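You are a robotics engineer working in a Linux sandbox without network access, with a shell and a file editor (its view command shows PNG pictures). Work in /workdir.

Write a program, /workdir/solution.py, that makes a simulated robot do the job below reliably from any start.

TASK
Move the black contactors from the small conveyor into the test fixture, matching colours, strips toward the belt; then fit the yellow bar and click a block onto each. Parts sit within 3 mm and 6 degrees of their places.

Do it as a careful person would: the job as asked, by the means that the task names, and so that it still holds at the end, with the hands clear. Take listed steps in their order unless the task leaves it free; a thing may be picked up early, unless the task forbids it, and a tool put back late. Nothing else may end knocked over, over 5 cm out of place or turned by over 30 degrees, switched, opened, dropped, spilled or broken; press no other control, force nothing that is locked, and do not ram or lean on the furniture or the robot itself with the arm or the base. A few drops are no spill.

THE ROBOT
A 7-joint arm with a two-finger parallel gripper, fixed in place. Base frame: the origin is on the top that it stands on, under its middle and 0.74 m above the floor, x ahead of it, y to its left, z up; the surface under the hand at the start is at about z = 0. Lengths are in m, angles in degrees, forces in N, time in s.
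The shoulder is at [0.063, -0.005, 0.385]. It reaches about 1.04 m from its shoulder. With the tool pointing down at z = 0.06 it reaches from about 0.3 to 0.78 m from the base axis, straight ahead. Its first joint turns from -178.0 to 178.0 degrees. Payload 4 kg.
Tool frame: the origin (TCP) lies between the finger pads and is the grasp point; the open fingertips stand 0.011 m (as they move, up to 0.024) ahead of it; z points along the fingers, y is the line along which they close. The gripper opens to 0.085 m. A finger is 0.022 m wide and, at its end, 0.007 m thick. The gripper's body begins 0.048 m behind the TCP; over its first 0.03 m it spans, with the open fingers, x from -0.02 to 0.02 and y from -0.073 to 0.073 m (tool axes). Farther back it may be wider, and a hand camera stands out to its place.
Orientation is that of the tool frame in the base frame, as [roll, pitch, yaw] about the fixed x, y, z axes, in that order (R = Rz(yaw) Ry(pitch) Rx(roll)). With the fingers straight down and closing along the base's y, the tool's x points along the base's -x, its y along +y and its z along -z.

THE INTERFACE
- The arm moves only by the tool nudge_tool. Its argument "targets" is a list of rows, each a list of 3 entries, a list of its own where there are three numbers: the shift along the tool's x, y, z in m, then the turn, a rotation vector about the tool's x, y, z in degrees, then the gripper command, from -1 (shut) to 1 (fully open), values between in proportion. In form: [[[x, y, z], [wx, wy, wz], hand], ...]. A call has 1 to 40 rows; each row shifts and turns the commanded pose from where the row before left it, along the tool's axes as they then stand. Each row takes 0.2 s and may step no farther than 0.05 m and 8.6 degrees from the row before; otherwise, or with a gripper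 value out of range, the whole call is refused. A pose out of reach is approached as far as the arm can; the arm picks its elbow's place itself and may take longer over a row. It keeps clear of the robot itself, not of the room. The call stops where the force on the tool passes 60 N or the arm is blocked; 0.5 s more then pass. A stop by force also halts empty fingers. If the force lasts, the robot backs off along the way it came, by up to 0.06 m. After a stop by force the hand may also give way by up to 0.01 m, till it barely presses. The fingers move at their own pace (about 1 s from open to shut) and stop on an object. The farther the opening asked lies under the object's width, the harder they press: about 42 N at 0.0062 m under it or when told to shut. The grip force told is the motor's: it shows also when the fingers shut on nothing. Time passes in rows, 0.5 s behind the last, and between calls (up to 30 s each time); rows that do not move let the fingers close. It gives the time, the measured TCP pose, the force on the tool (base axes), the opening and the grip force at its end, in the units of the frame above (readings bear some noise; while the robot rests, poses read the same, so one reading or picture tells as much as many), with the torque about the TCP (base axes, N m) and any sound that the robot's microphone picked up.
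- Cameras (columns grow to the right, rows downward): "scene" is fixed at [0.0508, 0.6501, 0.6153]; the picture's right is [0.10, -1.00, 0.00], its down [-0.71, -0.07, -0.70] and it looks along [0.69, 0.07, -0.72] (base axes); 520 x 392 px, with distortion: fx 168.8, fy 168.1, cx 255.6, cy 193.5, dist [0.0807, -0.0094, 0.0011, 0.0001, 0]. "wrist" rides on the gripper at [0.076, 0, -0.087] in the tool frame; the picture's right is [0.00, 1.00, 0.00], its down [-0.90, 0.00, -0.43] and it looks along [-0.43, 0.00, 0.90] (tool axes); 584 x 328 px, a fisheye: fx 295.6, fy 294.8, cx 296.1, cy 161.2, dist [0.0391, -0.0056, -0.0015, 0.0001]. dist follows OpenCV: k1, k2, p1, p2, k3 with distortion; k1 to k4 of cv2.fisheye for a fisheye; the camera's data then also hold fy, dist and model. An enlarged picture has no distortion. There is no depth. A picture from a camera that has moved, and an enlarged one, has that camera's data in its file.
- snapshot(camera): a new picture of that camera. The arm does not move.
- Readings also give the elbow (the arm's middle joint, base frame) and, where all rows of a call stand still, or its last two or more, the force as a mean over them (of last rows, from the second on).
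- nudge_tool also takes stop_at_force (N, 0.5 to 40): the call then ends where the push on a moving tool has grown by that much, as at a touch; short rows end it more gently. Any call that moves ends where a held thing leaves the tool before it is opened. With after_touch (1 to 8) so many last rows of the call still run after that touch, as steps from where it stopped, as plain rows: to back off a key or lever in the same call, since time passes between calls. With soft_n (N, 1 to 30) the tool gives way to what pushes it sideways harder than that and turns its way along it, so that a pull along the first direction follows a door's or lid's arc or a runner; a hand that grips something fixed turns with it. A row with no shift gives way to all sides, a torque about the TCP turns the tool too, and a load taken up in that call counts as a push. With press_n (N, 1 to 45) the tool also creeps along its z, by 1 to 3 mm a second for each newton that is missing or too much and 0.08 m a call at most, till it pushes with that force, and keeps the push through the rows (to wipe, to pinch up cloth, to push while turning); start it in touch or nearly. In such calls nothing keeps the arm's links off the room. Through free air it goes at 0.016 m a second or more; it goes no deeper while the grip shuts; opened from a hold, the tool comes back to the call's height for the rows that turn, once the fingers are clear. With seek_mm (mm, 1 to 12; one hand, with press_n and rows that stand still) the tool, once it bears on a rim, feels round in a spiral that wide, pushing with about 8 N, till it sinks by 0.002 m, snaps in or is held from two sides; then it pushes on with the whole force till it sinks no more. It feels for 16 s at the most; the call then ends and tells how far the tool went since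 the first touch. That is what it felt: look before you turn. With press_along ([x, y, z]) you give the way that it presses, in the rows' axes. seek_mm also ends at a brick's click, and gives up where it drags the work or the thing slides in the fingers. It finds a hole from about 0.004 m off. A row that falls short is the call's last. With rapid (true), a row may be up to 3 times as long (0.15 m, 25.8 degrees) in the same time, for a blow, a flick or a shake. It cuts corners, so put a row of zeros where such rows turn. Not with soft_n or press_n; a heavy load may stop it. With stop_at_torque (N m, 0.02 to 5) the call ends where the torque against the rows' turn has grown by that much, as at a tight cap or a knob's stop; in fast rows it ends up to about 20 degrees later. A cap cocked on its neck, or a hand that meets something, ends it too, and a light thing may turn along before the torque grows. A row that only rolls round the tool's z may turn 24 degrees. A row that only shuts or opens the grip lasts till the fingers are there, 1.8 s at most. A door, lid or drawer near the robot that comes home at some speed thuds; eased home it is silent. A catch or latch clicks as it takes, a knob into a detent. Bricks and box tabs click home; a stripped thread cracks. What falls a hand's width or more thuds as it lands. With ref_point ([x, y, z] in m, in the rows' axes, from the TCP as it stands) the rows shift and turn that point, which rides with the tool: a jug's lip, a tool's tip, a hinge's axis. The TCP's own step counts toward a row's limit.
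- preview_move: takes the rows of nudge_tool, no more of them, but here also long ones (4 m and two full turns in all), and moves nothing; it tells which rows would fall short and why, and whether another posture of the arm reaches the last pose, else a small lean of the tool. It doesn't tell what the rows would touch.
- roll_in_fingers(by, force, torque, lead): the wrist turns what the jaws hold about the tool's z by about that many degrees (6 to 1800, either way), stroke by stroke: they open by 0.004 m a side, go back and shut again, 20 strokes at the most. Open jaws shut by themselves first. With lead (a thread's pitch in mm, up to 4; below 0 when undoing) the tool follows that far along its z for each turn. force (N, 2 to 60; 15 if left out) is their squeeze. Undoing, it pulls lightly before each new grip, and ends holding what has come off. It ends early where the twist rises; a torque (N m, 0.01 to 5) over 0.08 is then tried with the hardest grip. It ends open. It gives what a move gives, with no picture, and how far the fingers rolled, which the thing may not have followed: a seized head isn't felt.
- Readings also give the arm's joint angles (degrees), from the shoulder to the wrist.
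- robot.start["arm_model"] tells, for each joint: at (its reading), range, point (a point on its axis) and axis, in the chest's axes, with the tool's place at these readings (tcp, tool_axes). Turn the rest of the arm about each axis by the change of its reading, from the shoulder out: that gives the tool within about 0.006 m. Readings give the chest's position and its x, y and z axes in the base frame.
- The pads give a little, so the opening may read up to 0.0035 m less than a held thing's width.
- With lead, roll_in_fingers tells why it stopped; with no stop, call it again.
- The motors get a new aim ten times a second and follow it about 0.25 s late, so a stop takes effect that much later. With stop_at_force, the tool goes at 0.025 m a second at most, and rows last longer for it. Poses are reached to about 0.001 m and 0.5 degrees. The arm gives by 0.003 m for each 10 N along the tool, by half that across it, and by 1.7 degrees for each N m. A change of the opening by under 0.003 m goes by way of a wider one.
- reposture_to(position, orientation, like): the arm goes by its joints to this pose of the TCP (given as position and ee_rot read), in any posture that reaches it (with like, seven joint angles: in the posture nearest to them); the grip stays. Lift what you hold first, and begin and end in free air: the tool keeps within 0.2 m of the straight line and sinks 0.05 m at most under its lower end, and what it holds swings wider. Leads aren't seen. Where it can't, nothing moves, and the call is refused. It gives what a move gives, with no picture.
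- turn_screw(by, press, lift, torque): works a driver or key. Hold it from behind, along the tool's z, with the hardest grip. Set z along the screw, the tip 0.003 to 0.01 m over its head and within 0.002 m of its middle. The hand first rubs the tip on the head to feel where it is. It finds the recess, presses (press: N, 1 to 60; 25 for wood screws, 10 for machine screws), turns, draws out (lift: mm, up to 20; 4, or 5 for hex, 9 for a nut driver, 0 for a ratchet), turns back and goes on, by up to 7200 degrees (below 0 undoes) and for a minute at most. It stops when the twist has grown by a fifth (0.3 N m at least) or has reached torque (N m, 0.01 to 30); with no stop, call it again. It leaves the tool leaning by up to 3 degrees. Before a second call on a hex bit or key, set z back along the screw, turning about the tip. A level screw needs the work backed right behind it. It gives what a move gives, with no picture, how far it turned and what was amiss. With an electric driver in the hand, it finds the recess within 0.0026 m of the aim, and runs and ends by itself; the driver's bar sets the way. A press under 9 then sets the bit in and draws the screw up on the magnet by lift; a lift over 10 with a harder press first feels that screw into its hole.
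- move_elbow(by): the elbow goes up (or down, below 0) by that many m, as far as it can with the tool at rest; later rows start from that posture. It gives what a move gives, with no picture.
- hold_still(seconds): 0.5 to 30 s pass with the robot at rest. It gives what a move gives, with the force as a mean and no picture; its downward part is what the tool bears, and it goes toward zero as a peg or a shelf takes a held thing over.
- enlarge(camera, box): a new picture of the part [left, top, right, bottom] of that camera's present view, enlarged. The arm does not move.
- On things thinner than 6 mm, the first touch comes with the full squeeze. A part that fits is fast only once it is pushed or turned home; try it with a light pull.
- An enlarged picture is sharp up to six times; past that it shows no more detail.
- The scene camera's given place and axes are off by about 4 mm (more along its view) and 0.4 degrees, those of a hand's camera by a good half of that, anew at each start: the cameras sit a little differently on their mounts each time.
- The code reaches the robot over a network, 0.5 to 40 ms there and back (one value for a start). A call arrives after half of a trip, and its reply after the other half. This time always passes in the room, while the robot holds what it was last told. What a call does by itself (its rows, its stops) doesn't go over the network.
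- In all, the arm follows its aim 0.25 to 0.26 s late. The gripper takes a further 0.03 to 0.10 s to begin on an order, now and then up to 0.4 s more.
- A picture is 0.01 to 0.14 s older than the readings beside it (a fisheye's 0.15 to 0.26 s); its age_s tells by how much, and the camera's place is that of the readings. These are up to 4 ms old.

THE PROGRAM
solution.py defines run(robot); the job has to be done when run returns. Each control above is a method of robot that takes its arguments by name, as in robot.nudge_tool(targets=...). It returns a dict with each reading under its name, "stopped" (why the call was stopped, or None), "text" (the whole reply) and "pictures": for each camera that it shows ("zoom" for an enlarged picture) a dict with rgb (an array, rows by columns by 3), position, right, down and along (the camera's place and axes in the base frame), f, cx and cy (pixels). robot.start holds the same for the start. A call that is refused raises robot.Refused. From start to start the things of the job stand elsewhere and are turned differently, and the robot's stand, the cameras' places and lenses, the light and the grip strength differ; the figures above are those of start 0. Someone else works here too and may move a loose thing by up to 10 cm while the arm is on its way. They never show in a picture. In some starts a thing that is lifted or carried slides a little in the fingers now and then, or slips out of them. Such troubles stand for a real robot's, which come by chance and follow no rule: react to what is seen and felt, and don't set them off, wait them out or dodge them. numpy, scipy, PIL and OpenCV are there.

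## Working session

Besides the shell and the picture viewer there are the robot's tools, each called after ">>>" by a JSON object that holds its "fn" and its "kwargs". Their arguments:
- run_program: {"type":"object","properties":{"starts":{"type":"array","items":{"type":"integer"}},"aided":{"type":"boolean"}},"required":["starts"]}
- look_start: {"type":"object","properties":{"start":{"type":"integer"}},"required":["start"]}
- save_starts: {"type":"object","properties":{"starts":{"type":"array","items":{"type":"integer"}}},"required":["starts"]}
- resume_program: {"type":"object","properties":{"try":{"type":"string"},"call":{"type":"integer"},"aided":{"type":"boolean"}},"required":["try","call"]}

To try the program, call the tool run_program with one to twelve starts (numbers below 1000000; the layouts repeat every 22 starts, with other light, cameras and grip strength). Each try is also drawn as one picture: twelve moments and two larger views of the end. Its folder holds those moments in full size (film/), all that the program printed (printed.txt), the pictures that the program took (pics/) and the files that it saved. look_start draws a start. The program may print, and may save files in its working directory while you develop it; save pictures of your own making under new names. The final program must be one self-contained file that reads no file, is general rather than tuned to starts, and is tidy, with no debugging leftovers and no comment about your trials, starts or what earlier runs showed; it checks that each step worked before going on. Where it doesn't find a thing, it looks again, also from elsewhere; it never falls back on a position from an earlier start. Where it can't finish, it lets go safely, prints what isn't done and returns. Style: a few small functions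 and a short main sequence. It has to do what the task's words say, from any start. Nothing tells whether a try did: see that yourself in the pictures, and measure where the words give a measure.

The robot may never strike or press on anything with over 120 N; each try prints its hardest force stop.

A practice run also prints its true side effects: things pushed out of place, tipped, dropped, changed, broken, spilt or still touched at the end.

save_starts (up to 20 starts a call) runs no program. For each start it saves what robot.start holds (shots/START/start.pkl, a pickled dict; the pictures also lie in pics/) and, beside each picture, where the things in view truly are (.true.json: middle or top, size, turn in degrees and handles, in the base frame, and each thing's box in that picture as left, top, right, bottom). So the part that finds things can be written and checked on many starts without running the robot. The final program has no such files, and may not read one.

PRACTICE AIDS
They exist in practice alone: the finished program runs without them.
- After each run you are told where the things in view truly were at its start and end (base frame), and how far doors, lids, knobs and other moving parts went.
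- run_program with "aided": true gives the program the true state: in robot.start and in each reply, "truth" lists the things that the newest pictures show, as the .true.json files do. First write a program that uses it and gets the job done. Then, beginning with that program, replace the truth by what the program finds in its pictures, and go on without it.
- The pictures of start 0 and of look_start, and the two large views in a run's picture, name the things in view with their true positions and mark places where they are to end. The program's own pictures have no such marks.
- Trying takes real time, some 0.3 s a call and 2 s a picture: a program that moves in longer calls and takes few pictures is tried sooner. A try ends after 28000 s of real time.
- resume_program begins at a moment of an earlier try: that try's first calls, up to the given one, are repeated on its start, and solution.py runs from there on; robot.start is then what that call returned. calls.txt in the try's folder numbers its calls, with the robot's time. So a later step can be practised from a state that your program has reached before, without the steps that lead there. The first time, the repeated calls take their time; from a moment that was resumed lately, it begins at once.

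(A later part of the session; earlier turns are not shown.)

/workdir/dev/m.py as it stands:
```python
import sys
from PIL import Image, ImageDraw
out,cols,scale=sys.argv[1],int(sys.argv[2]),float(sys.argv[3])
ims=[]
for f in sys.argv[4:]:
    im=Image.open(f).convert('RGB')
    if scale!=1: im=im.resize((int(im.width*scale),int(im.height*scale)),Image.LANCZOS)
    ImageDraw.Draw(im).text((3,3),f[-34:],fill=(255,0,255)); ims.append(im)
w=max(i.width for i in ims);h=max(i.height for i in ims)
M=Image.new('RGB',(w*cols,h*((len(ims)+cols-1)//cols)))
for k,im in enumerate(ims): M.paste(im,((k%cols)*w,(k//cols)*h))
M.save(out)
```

>>> {"fn": "run_program", "kwargs": {"starts": [0], "aided": true}}

```text
start 0: the program ran to its end; ended at 52 s after 38 calls; force stops 0; side effects: none; picture: runs/004_start0/film.png
truly, at the start (base frame, m): low volt contactor middle [0.42, 0.341, 0.091], turned -89.0 degrees; mini contactor middle [0.42, 0.423, 0.091], turned -91.0 degrees; low volt contactor middle [0.421, 0.496, 0.091], turned 96.0 degrees; mini contactor middle [0.424, 0.567, 0.091], turned -89.0 degrees; mini contactor middle [0.419, 0.705, 0.091], turned 87.0 degrees; clamping bar middle [0.147, 0.511, 0.013], turned -86.0 degrees; auxiliary block middle [0.213, 0.33, 0.012], turned -56.0 degrees; auxiliary block middle [0.219, 0.249, 0.012], turned -83.0 degrees; auxiliary block middle [0.36, 0.262, 0.012], turned 9.0 degrees; auxiliary block middle [0.303, 0.181, 0.012], turned -93.0 degrees; auxiliary block middle [0.286, 0.255, 0.012], turned -67.0 degrees; leaflet middle [0.587, 0.531, 0.243], turned -92.0 degrees
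truly, at the end (base frame, m): low volt contactor middle [0.42, 0.341, 0.091], turned -89.0 degrees; mini contactor middle [0.42, 0.423, 0.091], turned -91.0 degrees; low volt contactor middle [0.421, 0.496, 0.091], turned 96.0 degrees; mini contactor middle [0.424, 0.567, 0.091], turned -89.0 degrees; mini contactor middle [0.419, 0.705, 0.091], turned 87.0 degrees; clamping bar middle [0.147, 0.511, 0.013], turned -86.0 degrees; auxiliary block middle [0.213, 0.33, 0.012], turned -56.0 degrees; auxiliary block middle [0.219, 0.249, 0.012], turned -83.0 degrees; auxiliary block middle [0.36, 0.262, 0.012], turned 9.0 degrees; auxiliary block middle [0.303, 0.181, 0.012], turned -93.0 degrees; auxiliary block middle [0.286, 0.255, 0.012], turned -67.0 degrees; magnet core middle [0.205, -0.082, 0.015], turned -94.0 degrees
hood [500, 192, 584, 292] 805.9 (584, 584, 3)
c5side [268, 190, 388, 310] 1253.3 (584, 584, 3)
post2 [274, 0, 374, 83] 1543.3 (584, 584, 3)
c2side [247, 205, 347, 305] 1534.2 (584, 584, 3)
c2top [242, 69, 352, 179] 1507.7 (584, 584, 3)
c1top [222, 54, 372, 204] 1083.0 (584, 584, 3)
c3top [240, 69, 350, 179] 1507.7 (584, 584, 3)
c1end [221, 176, 371, 326] 1006.3 (584, 584, 3)
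post1 [251, 167, 361, 277] 1465.4 (584, 584, 3)
post1b [225, 117, 335, 227] 1519.9 (584, 584, 3)
barmid [240, 122, 360, 242] 1389.1 (584, 584, 3)
barend [189, 115, 309, 235] 1357.4 (584, 584, 3)
time: 51.9
position: [0.1179, 0.3511, 0.0809]
ee_rot: [179.9, 20.0, -180.0]
wrist_force: [1.3, -0.3, 1.6]
mean force: [0.01, 0.03, 0.01]
ft_torque: [-0.01, -0.01, 0.02]
finger_gap: 0.0853
gripper_force: 0.0
joint angles: [66.3, 57.5, -45.9, 123.5, 82.3, 58.0, 6.7]
elbow: [0.2086, 0.3183, 0.6163]
chest position: [-0.0, 0.0001, 0.385]
chest axes: [[1.0, 0.0, 0.0], [0.0, 1.0, 0.0], [0.0, 0.0, 1.0]]
```

```bash
cd /workdir/runs/004_start0; python3 ../../dev/m.py ../../dev/a.png 4 0.8 hood.png c5side.png c2side.png c2top.png c1top.png c3top.png c1end.png post2.png post1.png post1b.png barmid.png barend.png
```

```text
(no output)
```

View /workdir/dev/a.png

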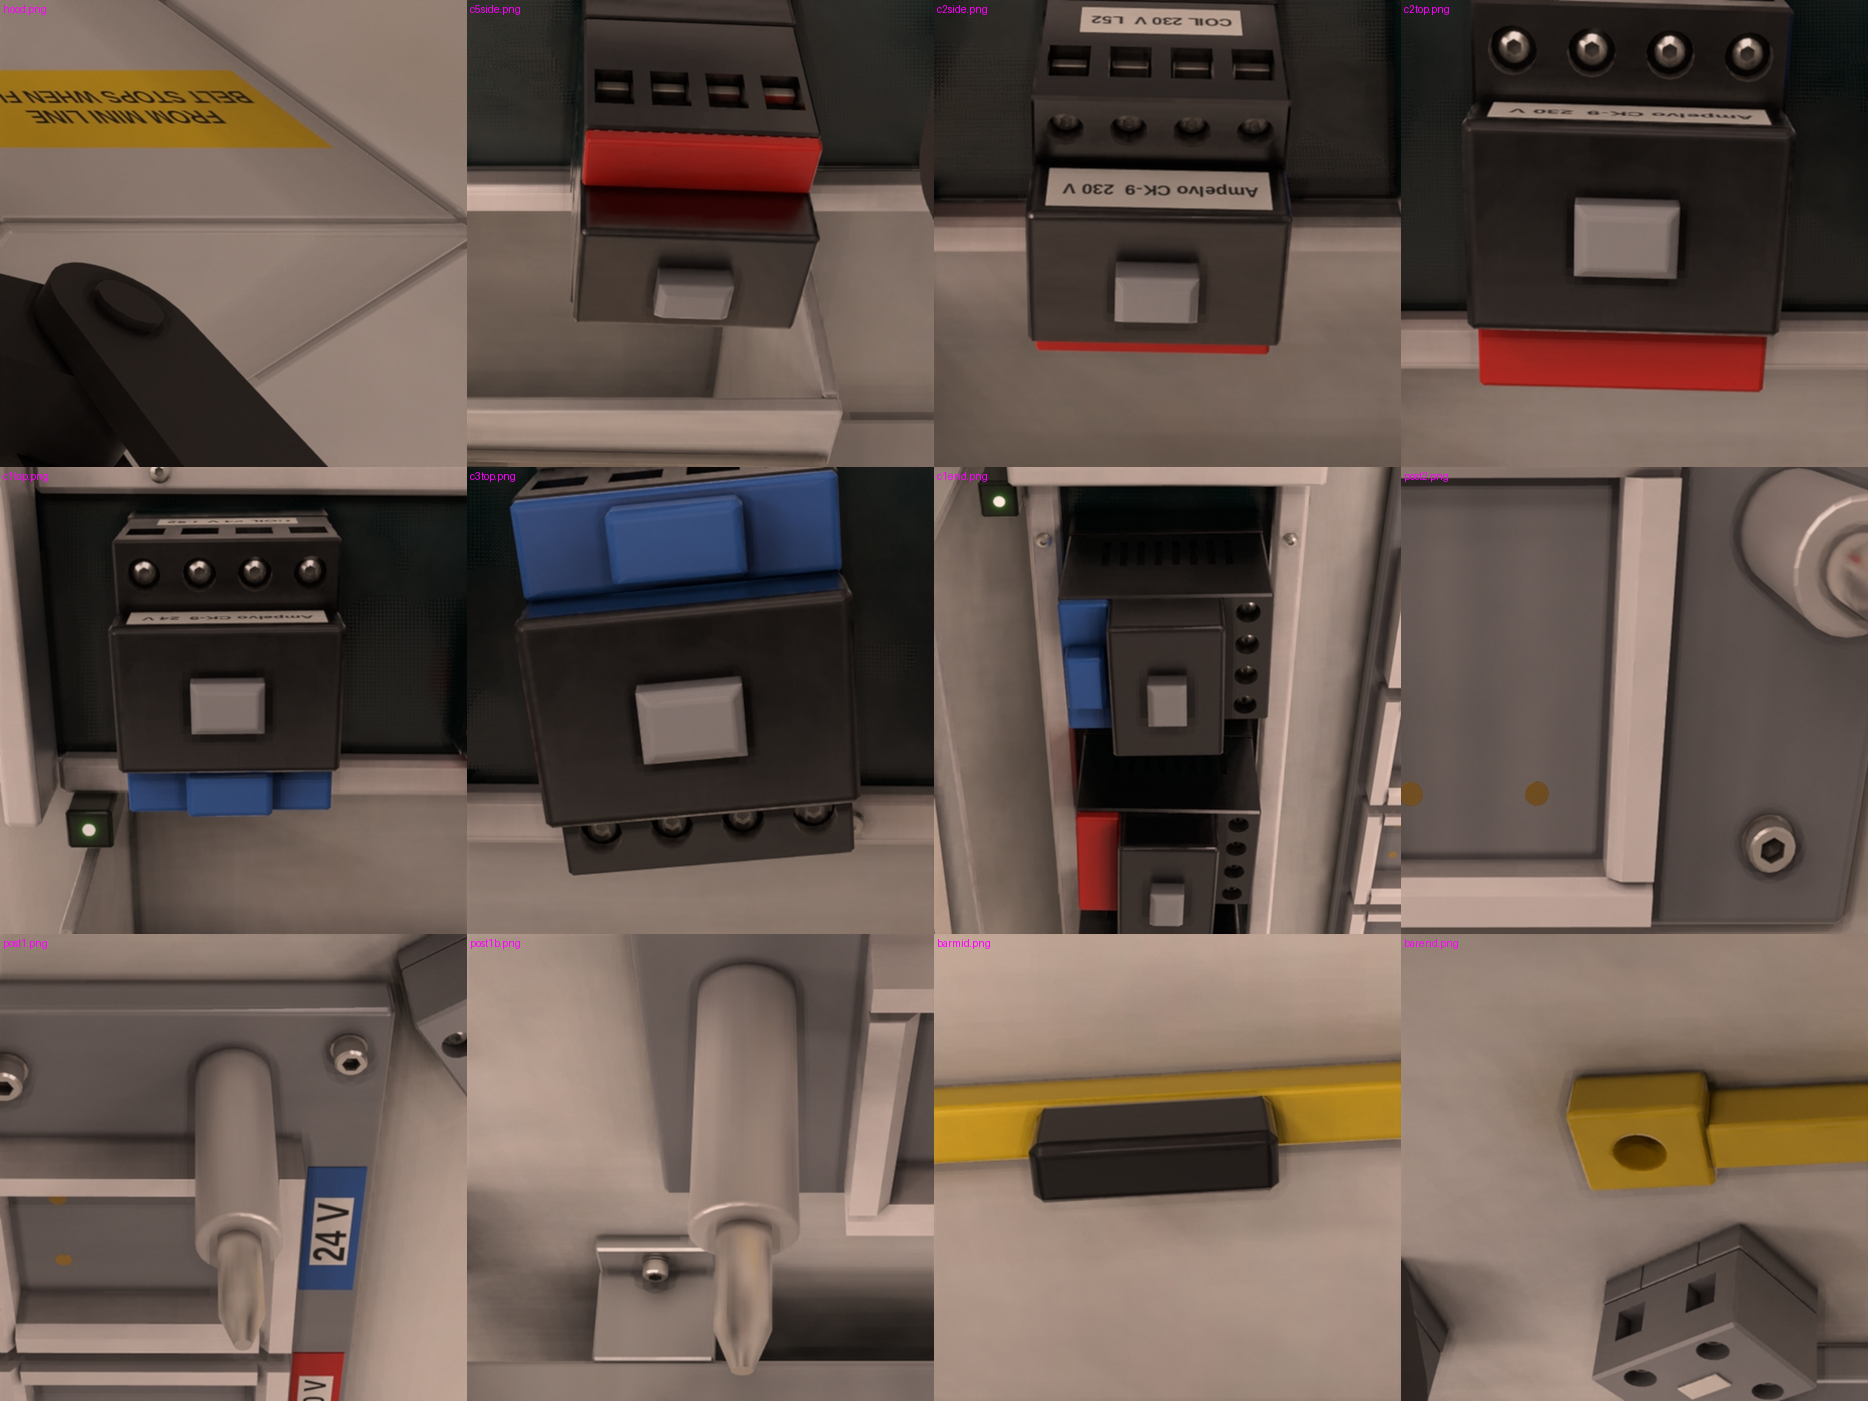

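```bash
cd /workdir; cat > dev/lib1.py <<'E'
import numpy as np, pickle, time, cv2
from scipy.spatial.transform import Rotation as Rot
from PIL import Image
np.set_printoptions(precision=4,suppress=True)
class Arm:
    def __init__(s, robot):
        s.r=robot; s.last=robot.start; s.grip=1.0
        s.p,s.R=s.meas()
    def meas(s):
        return np.array(s.last['position'],float), Rot.from_euler('xyz',s.last['ee_rot'],degrees=True).as_matrix()
    def err(s):
        p,R=s.meas(); return np.round((p-s.p)*1000,1), np.round(Rot.from_matrix(R@s.R.T).as_rotvec(degrees=True),2)
    def go(s,p,R=None,grip=None,step=0.045,still=0,**kw):
        p0,R0=s.p,s.R; p=np.array(p,float); R=R0 if R is None else R
        if grip is not None: s.grip=grip
        rv=Rot.from_matrix(R0.T@R).as_rotvec()
        n=int(max(1,np.ceil(np.linalg.norm(p-p0)/step),np.ceil(np.degrees(np.linalg.norm(rv))/8.0)))
        rows=[];Rc=R0
        for i in range(n):
            rows.append([(Rc.T@(p-p0)/n).tolist(),np.degrees(rv/n).tolist(),s.grip]); Rc=Rc@Rot.from_rotvec(rv/n).as_matrix()
        rows+= [[[0,0,0],[0,0,0],s.grip]]*still
        for k in range(0,len(rows),40):
            s.last=s.r.nudge_tool(targets=rows[k:k+40],**kw)
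        s.p,s.R=p,R
        return s.last
def down(yaw,pitch=0):
    return Rot.from_euler('z',yaw,degrees=True).as_matrix()@np.diag([-1.,1,-1])@Rot.from_euler('y',pitch,degrees=True).as_matrix()
def save(name,pic):
    Image.fromarray(pic['rgb']).save(name+'.png'); pickle.dump(pic,open(name+'.pkl','wb'))
E
cat dev/lib1.py > solution.py; cat >> solution.py <<'E'
def run(robot):
    a=Arm(robot)
    for p,y in [([0.33,0.5,0.30],0),([0.3,0.4,0.2],0),([0.3,0.6,0.2],0),([0.3,0.601,0.2],0),([0.3,0.602,0.2],0),([0.3,0.5,0.2],80),([0.3,0.5,0.2],0),([0.3,0.5,0.2],-90),([0.3,0.3,0.15],-90),([0.3,0.3,0.2],-170),([0.3,0.3,0.2],-10),([0.33,0.5,0.30],0)]:
        r=a.go(p,down(y)); e=a.err(); 
        a.last=robot.hold_still(seconds=0.5); e2=a.err()
        a.last=robot.hold_still(seconds=2); e3=a.err()
        print(p,y,r['time'],*e,'|',*e2,'|',*e3, r['joint angles'], r["joints allow a turn about the tool's z of"] if "joints allow a turn about the tool's z of" in r else None)
    for i in range(5):
        a.go(a.p,a.R); print(*a.err())
    print(robot.preview_move(targets=[[[0,0,0],[0,0,-200],1]])['text'])
    print(robot.preview_move(targets=[[[0,0,0],[0,0,200],1]]))
E
```

```text
(no output)
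```

>>> {"fn": "run_program", "kwargs": {"starts": [0], "aided": true}}

```text
start 0: the program ran to its end; ended at 71 s after 43 calls; force stops 0; side effects: none; picture: runs/005_start0/film.png
truly, at the start (base frame, m): low volt contactor middle [0.42, 0.341, 0.091], turned -89.0 degrees; mini contactor middle [0.42, 0.423, 0.091], turned -91.0 degrees; low volt contactor middle [0.421, 0.496, 0.091], turned 96.0 degrees; mini contactor middle [0.424, 0.567, 0.091], turned -89.0 degrees; mini contactor middle [0.419, 0.705, 0.091], turned 87.0 degrees; clamping bar middle [0.147, 0.511, 0.013], turned -86.0 degrees; auxiliary block middle [0.213, 0.33, 0.012], turned -56.0 degrees; auxiliary block middle [0.219, 0.249, 0.012], turned -83.0 degrees; auxiliary block middle [0.36, 0.262, 0.012], turned 9.0 degrees; auxiliary block middle [0.303, 0.181, 0.012], turned -93.0 degrees; auxiliary block middle [0.286, 0.255, 0.012], turned -67.0 degrees; leaflet middle [0.587, 0.531, 0.243], turned -92.0 degrees
truly, at the end (base frame, m): low volt contactor middle [0.42, 0.341, 0.091], turned -89.0 degrees; mini contactor middle [0.42, 0.423, 0.091], turned -91.0 degrees; low volt contactor middle [0.421, 0.496, 0.091], turned 96.0 degrees; mini contactor middle [0.424, 0.567, 0.091], turned -89.0 degrees; mini contactor middle [0.419, 0.705, 0.091], turned 87.0 degrees; clamping bar middle [0.147, 0.511, 0.013], turned -86.0 degrees; auxiliary block middle [0.213, 0.33, 0.012], turned -56.0 degrees; auxiliary block middle [0.219, 0.249, 0.012], turned -83.0 degrees; auxiliary block middle [0.36, 0.262, 0.012], turned 9.0 degrees; auxiliary block middle [0.303, 0.181, 0.012], turned -93.0 degrees; auxiliary block middle [0.286, 0.255, 0.012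], turned -67.0 degrees; leaflet middle [0.587, 0.531, 0.243], turned -92.0 degrees
0.1  0.1] [-0.1   0.02  0.1 ] | [-0.2 -0.1  0.1] [-0.1   0.02  0.1 ] [38.3, 28.7, -17.5, 114.8, 13.6, 38.4, 105.5] [360.0, -120.0]
[0.33, 0.5, 0.3] 0 63.8 [-0.7  0.7 -0.7] [-0.2  0.  -0.1] | [-1.   0.2 -1.1] [-0.1  0.  -0.1] | [-1.   0.2 -1.1] [-0.1  0.  -0.1] [51.5, 41.8, -20.3, 67.5, 14.0, 73.1, 108.8] [320.0, -90.0]
[-1.   0.2 -1.1] [-0.1  0.  -0.1]
[-1.   0.2 -1.1] [-0.1  0.  -0.1]
[-1.   0.2 -1.1] [-0.1  0.  -0.1]
[-1.   0.2 -1.1] [-0.1  0.  -0.1]
[-1.   0.2 -1.1] [-0.1  0.  -0.1]
would fall short: row 1 (row 1: joint 6, 7 at its end (1 is at the shoulder); short by 0.0 m and 100.0 degrees; another posture of the arm reaches the last pose)
{'stopped': None, 'text': 'every row is in reach', 'every row is in reach': '', 'truth': [{'name': 'low volt contactor', 'centre': [0.42, 0.341, 0.091], 'size': [0.045, 0.058, 0.062], 'yaw': -89.0, 'tilt': 0, 'foot_top_z': [0.06, 0.122]}, {'name': 'mini contactor', 'centre': [0.42, 0.423, 0.091], 'size': [0.045, 0.058, 0.062], 'yaw': -91.0, 'tilt': 0, 'foot_top_z': [0.06, 0.122]}, {'name': 'low volt contactor', 'centre': [0.421, 0.496, 0.091], 'size': [0.045, 0.058, 0.062], 'yaw': 96.0, 'tilt': 0, 'foot_top_z': [0.06, 0.122]}, {'name': 'mini contactor', 'centre': [0.424, 0.567, 0.091], 'size': [0.045, 0.058, 0.062], 'yaw': -89.0, 'tilt': 0, 'foot_top_z': [0.06, 0.122]}, {'name': 'mini contactor', 'centre': [0.419, 0.705, 0.091], 'size': [0.045, 0.058, 0.062], 'yaw': 87.0, 'tilt': 0, 'foot_top_z': [0.06, 0.122]}, {'name': 'clamping bar', 'centre': [0.147, 0.511, 0.013], 'size': [0.402, 0.02, 0.026], 'yaw': -86.0, 'tilt': 0, 'foot_top_z': [0.0, 0.026]}, {'name': 'auxiliary block', 'centre': [0.213, 0.33, 0.012], 'size': [0.036, 0.028, 0.024], 'yaw':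 -56.0, 'tilt': 0, 'foot_top_z': [0.0, 0.024]}, {'name': 'auxiliary block', 'centre': [0.219, 0.249, 0.012], 'size': [0.036, 0.028, 0.024], 'yaw': -83.0, 'tilt': 0, 'foot_top_z': [0.0, 0.024]}, {'name': 'auxiliary block', 'centre': [0.36, 0.262, 0.012], 'size': [0.036, 0.028, 0.024], 'yaw': 9.0, 'tilt': 0, 'foot_top_z': [0.0, 0.024]}, {'name': 'auxiliary block', 'centre': [0.303, 0.181, 0.012], 'size': [0.036, 0.028, 0.024], 'yaw': -93.0, 'tilt': 0, 'foot_top_z': [0.0, 0.024]}, {'name': 'auxiliary block', 'centre': [0.286, 0.255, 0.012], 'size': [0.036, 0.028, 0.024], 'yaw': -67.0, 'tilt': 0, 'foot_top_z': [0.0, 0.024]}, {'name': 'leaflet', 'centre': [0.587, 0.531, 0.243], 'size': [0.42, 0.193, 0.265], 'yaw': -92.0, 'tilt': 0, 'foot_top_z': [0.11, 0.375]}], 'pictures': {}}
```

```bash
cd /workdir; head -12 runs/005_start0/printed.txt
```

```text
[0.33, 0.5, 0.3] 0 1.9 [-2.1 -0.3  2.2] [-0.1 -0.   0. ] | [-1.9 -0.8  2.6] [-0. -0.  0.] | [-1.9 -0.7  2.5] [-0. -0.  0.] [55.5, 40.4, -12.3, 68.0, 8.4, 72.5, 112.6] [330.0, -90.0]
[0.3, 0.4, 0.2] 0 6.7 [ 1.3 -1.   1.5] [0.1 0.  0. ] | [ 1.2 -0.8  1.7] [-0. -0.  0.] | [ 1.2 -0.8  1.7] [-0. -0.  0.] [50.1, 35.8, -13.0, 99.0, 10.5, 46.3, 112.1] [350.0, -110.0]
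[0.3, 0.6, 0.2] 0 11.8 [-0.3  0.6 -0.7] [-0.3 -0.   0. ] | [0.  0.4 0.2] [0.  0.  0.1] | [0.  0.4 0.1] [ 0. -0. -0.] [63.8, 57.6, -11.5, 52.4, 10.3, 71.1, 106.6] [310.0, -80.0]
[0.3, 0.601, 0.2] 0 16.0 [ 0.1 -0.6  0.1] [ 0. -0. -0.] | [ 0.1 -0.7  0.1] [ 0. -0. -0.] | [ 0.  -0.6  0.1] [0.  0.  0.1] [63.6, 57.3, -11.5, 53.1, 10.3, 70.5, 106.6] [310.0, -80.0]
[0.3, 0.602, 0.2] 0 20.2 [ 0.  -0.1  0.2] [ 0. -0. -0.] | [ 0.  -0.1  0.3] [ 0. -0. -0.] | [ 0.  -0.1  0.2] [ 0. -0. -0.] [63.7, 57.5, -11.5, 52.5, 10.3, 70.8, 106.6] [310.0, -80.0]
[0.3, 0.5, 0.2] 80 26.4 [0.5 0.  1.1] [ 0.3  -0.05  0.1 ] | [ 0.7 -0.2  0.6] [ 0.2  -0.03  0.1 ] | [ 0.7 -0.2  0.7] [ 0.2  -0.03  0.1 ] [45.5, 49.6, -35.3, 79.0, 30.2, 60.6, 174.1] [360.0, -20.0]
[0.3, 0.5, 0.2] 0 32.6 [0.2 0.5 0.3] [-0.2 -0.   0.1] | [0.1 0.3 0. ] [-0.2 -0.   0.3] | [0.1 0.3 0. ] [-0.2 -0.   0.3] [53.3, 46.5, -20.3, 78.8, 17.4, 57.9, 103.1] [330.0, -100.0]
[0.3, 0.5, 0.2] -90 39.1 [-0.5  0.7 -0.5] [-0.1 -0.1  0.1] | [-0.4  0.5 -0.1] [-0.1 -0.1  0.1] | [-0.4  0.5 -0.2] [-0.1 -0.1  0.1] [65.9, 44.4, 2.7, 79.6, -2.2, 56.0, 27.4] [240.0, -190.0]
[0.3, 0.3, 0.15] -90 44.1 [-1.3  1.8  2.2] [ 0.1 -0.1  0.1] | [-1.4  2.6  1.7] [-0.1 -0.1  0.1] | [-1.4  2.7  1.8] [-0.1 -0.1  0.1] [52.4, 33.3, 1.2, 117.6, -1.3, 29.0, 39.9] [280.0, -200.0]
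[0.3, 0.3, 0.2] -170 50.3 [0.2 0.2 0.5] [ 0.1   0.02 -0.1 ] | [ 0.2 -0.3  0.2] [0.1  0.02 0.1 ] | [ 0.2 -0.3  0.2] [0.1  0.02 0.1 ] [70.1, 28.4, 25.9, 116.0, -19.2, 39.5, -21.9] [200.0, -280.0]
[0.3, 0.3, 0.2] -10 58.5 [-0.3 -0.5 -0.4] [-0.02 -0.1   0.1 ] | [-0.2 -0.1  0.1] [-0.1   0.02  0.1 ] | [-0.2 -0.1  0.1] [-0.1   0.02  0.1 ] [38.3, 28.7, -17.5, 114.8, 13.6, 38.4, 105.5] [360.0, -120.0]
[0.33, 0.5, 0.3] 0 63.8 [-0.7  0.7 -0.7] [-0.2  0.  -0.1] | [-1.   0.2 -1.1] [-0.1  0.  -0.1] | [-1.   0.2 -1.1] [-0.1  0.  -0.1] [51.5, 41.8, -20.3, 67.5, 14.0, 73.1, 108.8] [320.0, -90.0]
```

```bash
cd /workdir; cat > dev/geo.py <<'E'
import numpy as np, json, pickle, cv2
from PIL import Image, ImageDraw
np.set_printoptions(precision=4,suppress=True)
def load(f):
    if f.endswith('.pkl'): return pickle.load(open(f,'rb'))
    d=json.load(open(f[:-4]+'.json')); d={k:(np.array(v) if isinstance(v,list) else v) for k,v in d.items()}
    d['rgb']=np.array(Image.open(f).convert('RGB')); return d
def proj(pic,P):
    M=np.array([pic['right'],pic['down'],pic['along']]); q=(np.asarray(P,float)-pic['position'])@M.T
    if pic.get('model')=='fisheye':
        r=np.hypot(q[...,0],q[...,1])+1e-12; t=np.arctan2(r,q[...,2]); k=pic['dist']
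        s=t*(1+k[0]*t**2+k[1]*t**4+k[2]*t**6+k[3]*t**8)/r
    else: s=1/q[...,2]
    return np.stack([pic['f']*q[...,0]*s+pic['cx'],pic.get('fy',pic['f'])*q[...,1]*s+pic['cy']],-1)
def ray(pic,u,v):
    d=np.array([(u-pic['cx'])/pic['f'],(v-pic['cy'])/pic['f'],1]); d=d@np.array([pic['right'],pic['down'],pic['along']]); return d/np.linalg.norm(d)
def atz(pic,u,v,z):
    d=ray(pic,u,v); return pic['position']+d*(z-pic['position'][2])/d[2]
def atx(pic,u,v,x,k=0):
    d=ray(pic,u,v); return pic['position']+d*(x-pic['position'][k])/d[k]
def tri(*obs):
    A=np.zeros((3,3));b=np.zeros(3)
    for pic,u,v in obs:
        d=ray(pic,u,v);Q=np.eye(3)-np.outer(d,d);A+=Q;b+=Q@pic['position']
    P=np.linalg.solve(A,b); return P*1000,[np.round(np.linalg.norm(proj(p,P)-[u,v]),1) for p,u,v in obs]
def ortho(pic,z,x0,x1,y0,y1,res):
    X,Y=np.meshgrid(np.arange(x0,x1,res),np.arange(y0,y1,res),indexing='ij')
    uv=proj(pic,np.stack([X,Y,X*0+z],-1)).astype(np.float32)
    return cv2.remap(pic['rgb'],uv[...,0],uv[...,1],cv2.INTER_CUBIC)
E
cat > dev/t1.py <<'E'
from geo import *
P='runs/003_start0/pics/'
a,b,c,d=[load(P+n+'_zoom.png') for n in('016','019','022','025')]
print('gold1',tri((a,353,315),(b,741-584,317)),'gold2',tri((a,408,315),(b,795-584,317)))
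print('label corners',tri((a,331,117),(b,691-584,121)),tri((a,458,117),(b,817-584,122)),tri((a,331,157),(b,696-584,162)),tri((a,453,158),(b,816-584,163)))
print('label2',[atz(b,u-584,v,0.008)*1000 for u,v in[(890,122),(1015,122),(890,163),(1010,163)]])
print('pocket outer',tri((a,305,165),(b,661-584,170)),tri((a,488,166),(b,841-584,170)),tri((a,303,372),(b,688-584,373)),tri((a,461,373),(b,845-584,374)))
print('pocket inner',tri((a,327,191),(b,691-584,195)),tri((a,457,192),(b,819-584,195)),tri((a,324,352),(b,708-584,353)))
print('screw',tri((a,251,337),(b,638-584,339)))
print('plate corner',tri((a,214,367),(b,611-584,370)), atz(a,202,113,0.008))
print('foot screw',tri((a,208,450),(b,618-584,452)))
R='runs/004_start0/'
L=lambda n:load(R+n+'.pkl')
p1,p2=L('post1'),L('post1b'); k=1/.8
print('pin tip',tri((p1,243*k,(1344-934)*k),(p2,(742-467)*k,(1370-934)*k),(a,238,241)))
print('shoulder',tri((p1,238*k,(1242-934)*k),(p2,(744-467)*k,(1230-934)*k),(a,243,226)))
s,t,e=L('c2side'),L('c2top'),L('c1end')
S=lambda u,v:(s,(u-934)*k,v*k); T=lambda u,v:(t,(u-1401)*k,v*k)
print('head corners',tri(S(1027,212),T(1465,121)),tri(S(1290,216),T(1795,128)),tri(S(1030,341),T(1470,328)),tri(S(1281,346),T(1779,334)))
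print('button',tri(S(1117,322),T(1575,276)),tri(S(1197,324),T(1677,278)),tri(S(1122,287),T(1583,208)))
print('strip',tri(S(1037,349),T(1481,384)),tri(S(1269,353),T(1763,391)))
print('shoulder',tri(S(1033,96),T(1473,2)), 'screws',tri(S(1066,123),T(1514,46)),tri(S(1255,128),T(1747,53)))
print('label',tri(S(1047,204),T(1488,118)),tri(S(1050,168),T(1492,102)))
E
PYTHONPATH=dev python3 dev/t1.py
```

```text
Traceback (most recent call last):
  File "/workdir/dev/t1.py", line 1, in <module>
    from geo import *
  File "/workdir/dev/geo.py", line 1, in <module>
    import numpy as np, json, pickle, cv2
ModuleNotFoundError: No module named 'cv2'
```

```bash
cd /workdir; echo $PYTHONPATH; python3 dev/t1.py
```

```text
gold1 (array([308.3519, 387.5294,  -8.9084]), [np.float64(3.1), np.float64(3.1)]) gold2 (array([308.1675, 411.1744,  -8.3382]), [np.float64(3.1), np.float64(3.0)])
label corners (array([231.6082, 375.8925,  -8.6296]), [np.float64(3.4), np.float64(3.4)]) (array([231.732 , 423.9335,  -9.4015]), [np.float64(4.1), np.float64(4.0)]) (array([245.7203, 376.2275,  -7.6293]), [np.float64(4.1), np.float64(4.1)]) (array([246.0181, 423.1382,  -7.1618]), [np.float64(4.2), np.float64(4.1)])
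label2 [array([233.2605, 451.7162,   8.    ]), array([233.2674, 496.2392,   8.    ]), array([246.7748, 451.8211,   8.    ]), array([246.766 , 495.7083,   8.    ])]
pocket outer (array([247.9752, 366.0024,   3.8412]), [np.float64(4.2), np.float64(4.2)]) (array([248.067 , 433.554 ,   4.2654]), [np.float64(3.8), np.float64(3.8)]) (array([328.9799, 365.8414,   5.5037]), [np.float64(3.0), np.float64(2.9)]) (array([329.5045, 433.1842,   5.185 ]), [np.float64(2.7), np.float64(2.7)])
pocket inner (array([257.3635, 374.6226,  -1.1361]), [np.float64(3.8), np.float64(3.7)]) (array([257.4705, 424.4615,  -0.7843]), [np.float64(3.3), np.float64(3.3)]) (array([320.9062, 374.7082,   2.8484]), [np.float64(2.8), np.float64(2.8)])
screw (array([316.1169, 343.7126,  -2.0891]), [np.float64(3.3), np.float64(3.3)])
plate corner (array([332.5478, 326.3191,  -8.4661]), [np.float64(3.9), np.float64(3.9)]) [0.2295 0.3297 0.008 ]
foot screw (array([375.9717, 320.7568, -10.5338]), [np.float64(3.7), np.float64(3.6)])
pin tip (array([265.6982, 346.2906,  74.9223]), [np.float64(26.0), np.float64(4.0), np.float64(13.2)])
shoulder (array([265.3177, 346.2939,  53.5007]), [np.float64(27.2), np.float64(3.1), np.float64(13.9)])
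head corners (array([400.6191, 399.8365, 118.1972]), [np.float64(4.2), np.float64(5.1)]) (array([401.4999, 443.667 , 118.49  ]), [np.float64(4.6), np.float64(5.6)]) (array([430.2583, 398.887 , 118.3232]), [np.float64(3.4), np.float64(4.1)]) (array([430.8697, 443.1522, 119.1386]), [np.float64(3.2), np.float64(3.9)])
button (array([420.739 , 414.4271, 122.878 ]), [np.float64(2.6), np.float64(3.2)]) (array([420.9012, 428.1818, 123.2415]), [np.float64(3.8), np.float64(4.7)]) (array([410.5491, 415.6232, 124.9261]), [np.float64(3.8), np.float64(4.6)])
strip (array([443.8135, 398.6206, 108.1908]), [np.float64(3.2), np.float64(3.8)]) (array([444.9274, 442.5144, 108.4162]), [np.float64(3.6), np.float64(4.3)])
shoulder (array([387.1639, 400.1695, 104.8909]), [np.float64(3.7), np.float64(4.5)]) screws (array([393.1065, 405.5934, 104.7657]), [np.float64(3.5), np.float64(4.2)]) (array([394.0141, 438.3553, 105.1841]), [np.float64(3.0), np.float64(3.6)])
label (array([400.6277, 402.8564, 116.3594]), [np.float64(3.0), np.float64(3.6)]) (array([400.2258, 402.64  , 108.04  ]), [np.float64(2.4), np.float64(2.8)])
```

```bash
cd /workdir; cat >> dev/lib1.py <<'E'
def proj(pic,P):
    M=np.array([pic['right'],pic['down'],pic['along']]); q=(np.asarray(P,float)-pic['position'])@M.T
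    if pic.get('model')=='fisheye':
        r=np.hypot(q[...,0],q[...,1])+1e-12; t=np.arctan2(r,q[...,2]); k=pic['dist']
        s=t*(1+k[0]*t**2+k[1]*t**4+k[2]*t**6+k[3]*t**8)/r
    else: s=1/q[...,2]
    return np.stack([pic['f']*q[...,0]*s+pic['cx'],pic.get('fy',pic['f'])*q[...,1]*s+pic['cy']],-1)
def campic(a):
    p,R=a.meas(); w=dict(a.r.start['pictures']['wrist'])
    w['position']=p+R@[0.076,0,-0.087]; w['right']=R@[0,1,0]; w['down']=R@[-.9031,0,-.4294]; w['along']=R@[-.4294,0,.9031]; return w
def zoom(a,P,half,name):
    u,v=proj(campic(a),P)
    box=[int(max(0,u-half)),int(max(0,v-half)),int(min(584,u+half)),int(min(328,v+half))]
    r=a.r.enlarge(camera='wrist',box=box); z=r['pictures']['zoom']; z['tcp']=a.last['position']; z['rot']=a.last['ee_rot']; z['truth']=r.get('truth'); save(name,z)
def view(a,P,yaw,h,half,name,back=0.0):
    R=down(yaw); d=np.array([np.cos(np.radians(yaw)),np.sin(np.radians(yaw)),0])
    a.go(np.array([P[0],P[1],h])-back*d,R); a.last=a.r.hold_still(seconds=0.8); zoom(a,P,half,name)
E
cat dev/lib1.py > solution.py; cat >> solution.py <<'E'
def run(robot):
    a=Arm(robot)
    a.go([0.3,0.35,0.2],down(0))
    for yaw in (0,-90,-180,-270):
        a.go([0.28,0.4,0.2],down(yaw))
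        view(a,[0.28,0.38,0.02],yaw,0.16,85,f'f1_{-yaw}',0.0)
        view(a,[0.28,0.67,0.02],yaw,0.16,85,f'f5_{-yaw}',0.0)
        a.go([0.35,0.45,0.21])
        view(a,[0.42,0.341,0.11],yaw,0.21,60,f'c1_{-yaw}',0.02)
        view(a,[0.42,0.423,0.11],yaw,0.21,60,f'c2_{-yaw}',0.02)
        view(a,[0.219,0.249,0.02],yaw,0.12,40,f'b_{-yaw}',0.02)
        view(a,[0.16,0.32,0.01],yaw,0.12,40,f'e_{-yaw}',0.02)
        view(a,[0.147,0.511,0.01],yaw,0.12,50,f'h_{-yaw}',0.02)
        a.go([0.28,0.4,0.2])
E
```

```text
(no output)
```

>>> {"fn": "run_program", "kwargs": {"starts": [0]}}

```text
start 0: the program ran to its end; ended at 111 s after 97 calls; force stops 0; side effects: none; picture: runs/006_start0/film.png
truly, at the start (base frame, m): low volt contactor middle [0.42, 0.341, 0.091], turned -89.0 degrees; mini contactor middle [0.42, 0.423, 0.091], turned -91.0 degrees; low volt contactor middle [0.421, 0.496, 0.091], turned 96.0 degrees; mini contactor middle [0.424, 0.567, 0.091], turned -89.0 degrees; mini contactor middle [0.419, 0.705, 0.091], turned 87.0 degrees; clamping bar middle [0.147, 0.511, 0.013], turned -86.0 degrees; auxiliary block middle [0.213, 0.33, 0.012], turned -56.0 degrees; auxiliary block middle [0.219, 0.249, 0.012], turned -83.0 degrees; auxiliary block middle [0.36, 0.262, 0.012], turned 9.0 degrees; auxiliary block middle [0.303, 0.181, 0.012], turned -93.0 degrees; auxiliary block middle [0.286, 0.255, 0.012], turned -67.0 degrees; leaflet middle [0.587, 0.531, 0.243], turned -92.0 degrees
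truly, at the end (base frame, m): low volt contactor middle [0.42, 0.341, 0.091], turned -89.0 degrees; mini contactor middle [0.42, 0.423, 0.091], turned -91.0 degrees; low volt contactor middle [0.421, 0.496, 0.091], turned 96.0 degrees; mini contactor middle [0.424, 0.567, 0.091], turned -89.0 degrees; mini contactor middle [0.419, 0.705, 0.091], turned 87.0 degrees; clamping bar middle [0.147, 0.511, 0.013], turned -86.0 degrees; auxiliary block middle [0.213, 0.33, 0.012], turned -56.0 degrees; auxiliary block middle [0.219, 0.249, 0.012], turned -83.0 degrees; auxiliary block middle [0.36, 0.262, 0.012], turned 9.0 degrees; auxiliary block middle [0.303, 0.181, 0.012], turned -93.0 degrees; auxiliary block middle [0.286, 0.255, 0.012], turned -67.0 degrees; leaflet middle [0.587, 0.531, 0.243], turned -92.0 degrees
```

```bash
cd /workdir; cat > dev/t2.py <<'E'
from geo import *
R='runs/006_start0/'
rows=[]
for n,c,z,h in [('f1',(0.28,0.38),0.008,0.06),('c1',(0.42,0.341),0.12,0.04),('b',(0.219,0.249),0.024,0.03)]:
    rows.append(np.hstack([ortho(load(R+f'{n}_{y}.pkl'),z,c[0]-h,c[0]+h-1e-6,c[1]-h,c[1]+h-1e-6,2*h/400) for y in (0,90,180,270)]))
Image.fromarray(np.vstack(rows)).save('dev/a.png')
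E
python3 dev/t2.py
```

```text
(no output)
```

View /workdir/dev/a.png

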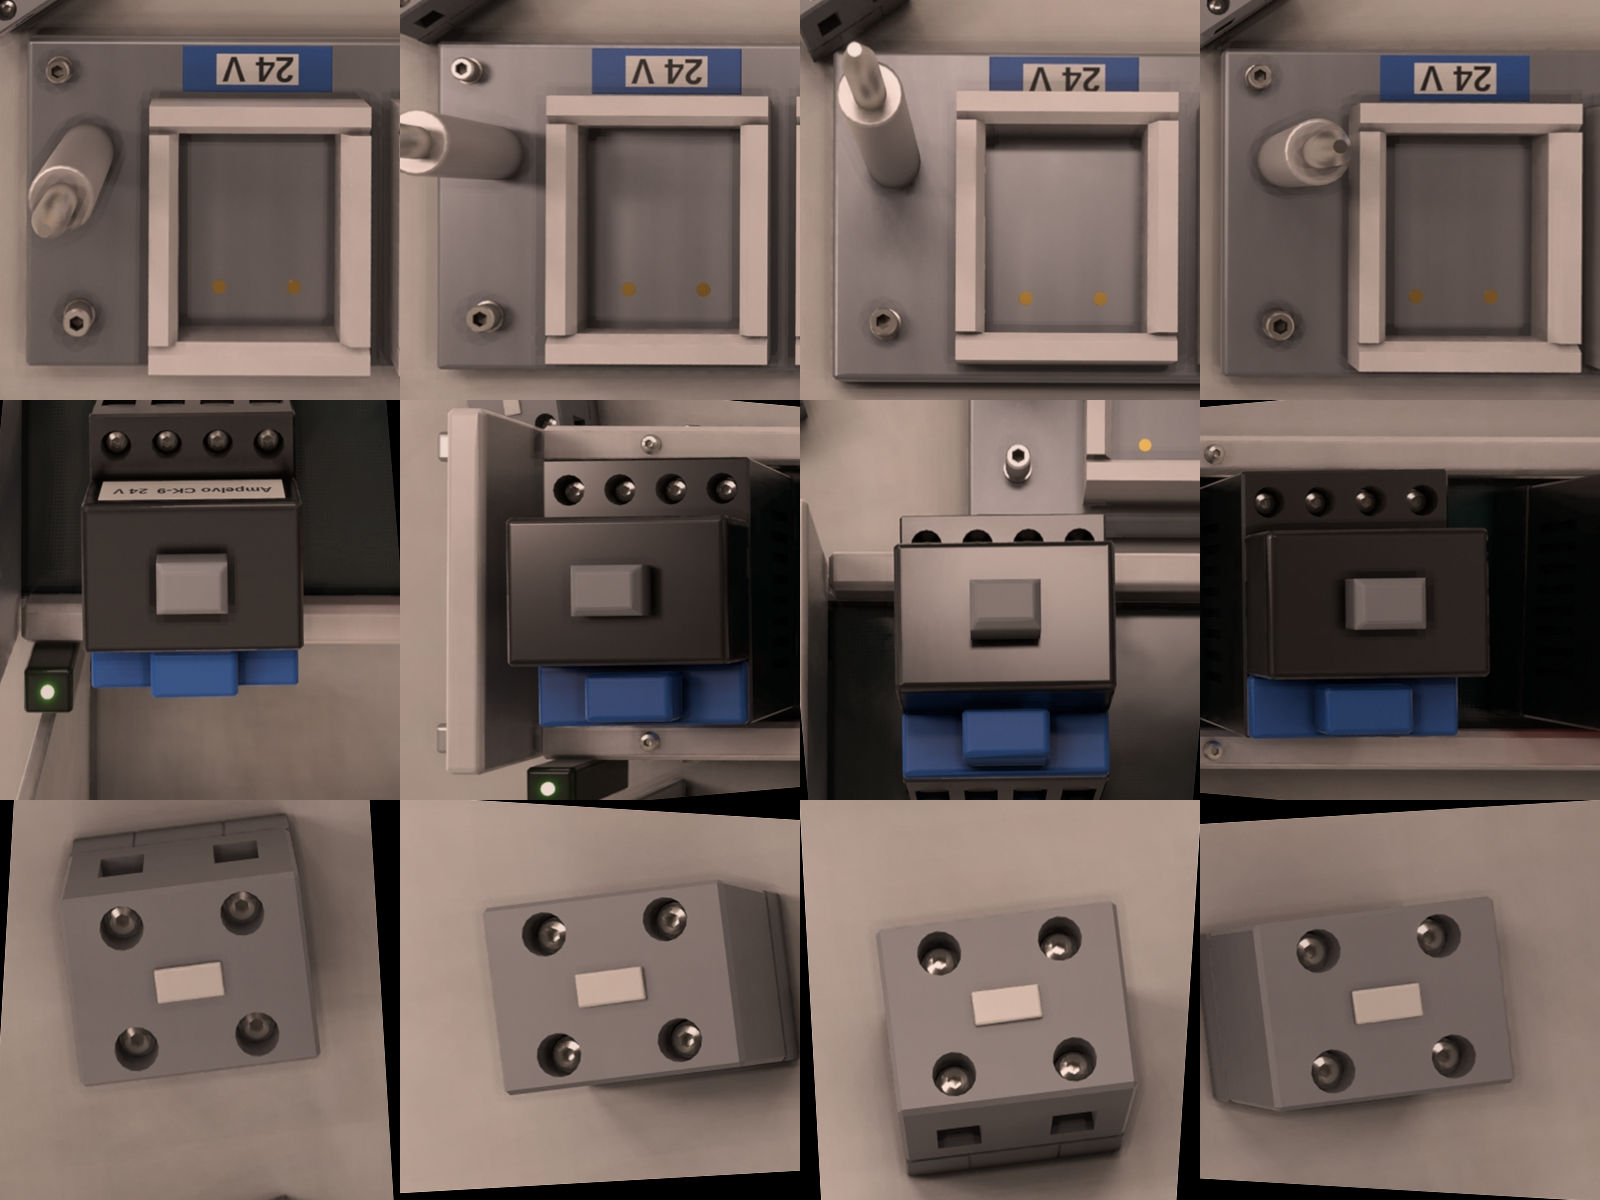

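```bash
cd /workdir; cat > dev/t3.py <<'E'
from geo import *
from scipy.spatial.transform import Rotation as Rot
from scipy.optimize import least_squares
from scipy import ndimage as ni
R='runs/006_start0/'
def corr(pic,m):
    M=np.array([pic['right'],pic['down'],pic['along']]); q=dict(pic)
    q['position']=pic['position']+m[:3]@M; M2=Rot.from_rotvec(m[3:]).as_matrix().T@M
    q['right'],q['down'],q['along']=M2; return q
def blob(pic,P,f,h=0.005):
    o=ortho(pic,P[2],P[0]-h,P[0]+h,P[1]-h,P[1]+h,1e-4).astype(float); s=cv2.GaussianBlur(f(o),(0,0),1)
    m=s>(np.percentile(s,99)+np.percentile(s,30))/2; l,n=ni.label(m); k=np.argmax(np.bincount(l.ravel())[1:])+1
    c=np.array(ni.center_of_mass(l==k))*1e-4; return proj(pic,[P[0]-h+c[0],P[1]-h+c[1],P[2]])
Y=(0,90,180,270)
if __name__=='__main__':
    gold=lambda o:(o[...,0]-o[...,2])/(o.sum(2)+30); lum=lambda o:o.sum(2)
    feats=[('f1',[0.3078,0.3866,0.008],gold,0.005),('f1',[0.3078,0.409,0.008],gold,0.005),('f5',[0.3078,0.3866+0.28,0.008],gold,0.008),('f5',[0.3078,0.409+0.28,0.008],gold,0.008),('b',[0.219,0.249,0.024],lum,0.009),('e',[0.1602,0.3205,0.012],lambda o:-o[...,0],0.008)]
    feats=feats[:5]
    obs=[[(load(R+f'{n}_{y}.pkl'),) for y in Y] for n,*_ in feats]
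    obs=[[(o[0],blob(o[0],P,f,h)) for o in ob] for ob,(n,P,f,h) in zip(obs,feats)]
    def res(x):
        m=x[:6];P=x[6:].reshape(-1,3)
        r=[proj(corr(p,m),Pk)-uv for ob,Pk in zip(obs,P) for p,uv in ob]
        return np.r_[np.ravel(r),m[:3]/0.002*.3,m[3:]/0.004*.3,(P[4,2]-0.0243)*1e4]
    s=least_squares(res,np.r_[np.zeros(6),np.ravel([f[1] for f in feats])],x_scale=1e-3)
    print(s.x[:3]*1e3,np.degrees(s.x[3:6]),s.x[6:].reshape(-1,3)*1e3,np.round(s.fun,1),sep='\n'); np.save('dev/m0.npy',s.x[:6])
E
python3 dev/t3.py
```

```text
[1.1299 1.3805 2.0962]
[-0.0728  0.0282 -0.3332]
[[307.4155 386.6616   8.8568]
 [307.3823 408.884    8.8655]
 [307.4069 666.6228   8.6367]
 [307.3722 688.8493   8.5895]
 [218.0731 248.598   24.2999]]
[-0.3 -0.1 -0.   0.3 -0.3 -0.4  0.3  0.3 -0.3 -0.1 -0.   0.3 -0.3 -0.4
  0.3  0.2 -0.3  0.2 -0.  -0.1  0.  -0.3  0.5  0.2 -0.3  0.2 -0.  -0.
 -0.  -0.3  0.5  0.2  0.7  1.  -1.3  0.8 -0.2 -1.5  0.8 -0.3  0.2  0.2
  0.3 -0.1  0.  -0.4 -0. ]
```

```bash
cd /workdir; cat > dev/t4.py <<'E'
from t3 import *
m0=np.load('dev/m0.npy')
def L(n,run=R): return corr(load(run+n+'.pkl'),m0)
class Sheet:
    def __init__(s,names,c,z,h,N,cols): s.__dict__.update(locals()); s.pics=[L(n) for n in names]; s.res=2*h/N
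    def img(s):
        o=[ortho(p,s.z,s.c[0]-s.h,s.c[0]+s.h-1e-7,s.c[1]-s.h,s.c[1]+s.h-1e-7,s.res) for p in s.pics]
        o=np.vstack([np.hstack(o[i:i+s.cols]) for i in range(0,len(o),s.cols)]); return (255*(o/255.)**0.7).astype(np.uint8)
    def tri(s,*pts):
        ob=[]
        for u,v in pts:
            p=s.pics[int(v//s.N)*s.cols+int(u//s.N)]; ob.append((p,*proj(p,[s.c[0]-s.h+(v%s.N)*s.res,s.c[1]-s.h+(u%s.N)*s.res,s.z])))
        P,r=tri(*ob); return np.round(P-[s.c[0]*1e3,s.c[1]*1e3,0],2),max(r)
F=Sheet([f'f1_{y}' for y in Y],(0.28,0.38),0.02,0.06,750,2)
C=Sheet([f'c1_{y}' for y in Y]+[f'c2_{y}' for y in Y],(0.42,0.341),0.11,0.04,450,4)
C1=Sheet([f'c1_{y}' for y in Y],(0.42,0.341),0.11,0.045,450,4)
C2=Sheet([f'c2_{y}' for y in Y],(0.42,0.423),0.11,0.045,450,4)
E_=Sheet([f'e_{y}' for y in Y],(0.16,0.32),0.012,0.0225,450,4)
H=Sheet([f'h_{y}' for y in Y],(0.147,0.511),0.02,0.03375,450,4)
if __name__=='__main__':
    Image.fromarray(F.img()).save('dev/a.png')
    Image.fromarray(np.vstack([C1.img(),C2.img(),E_.img(),H.img()])).save('dev/b.png')
E
python3 dev/t4.py
```

```text
(no output)
```

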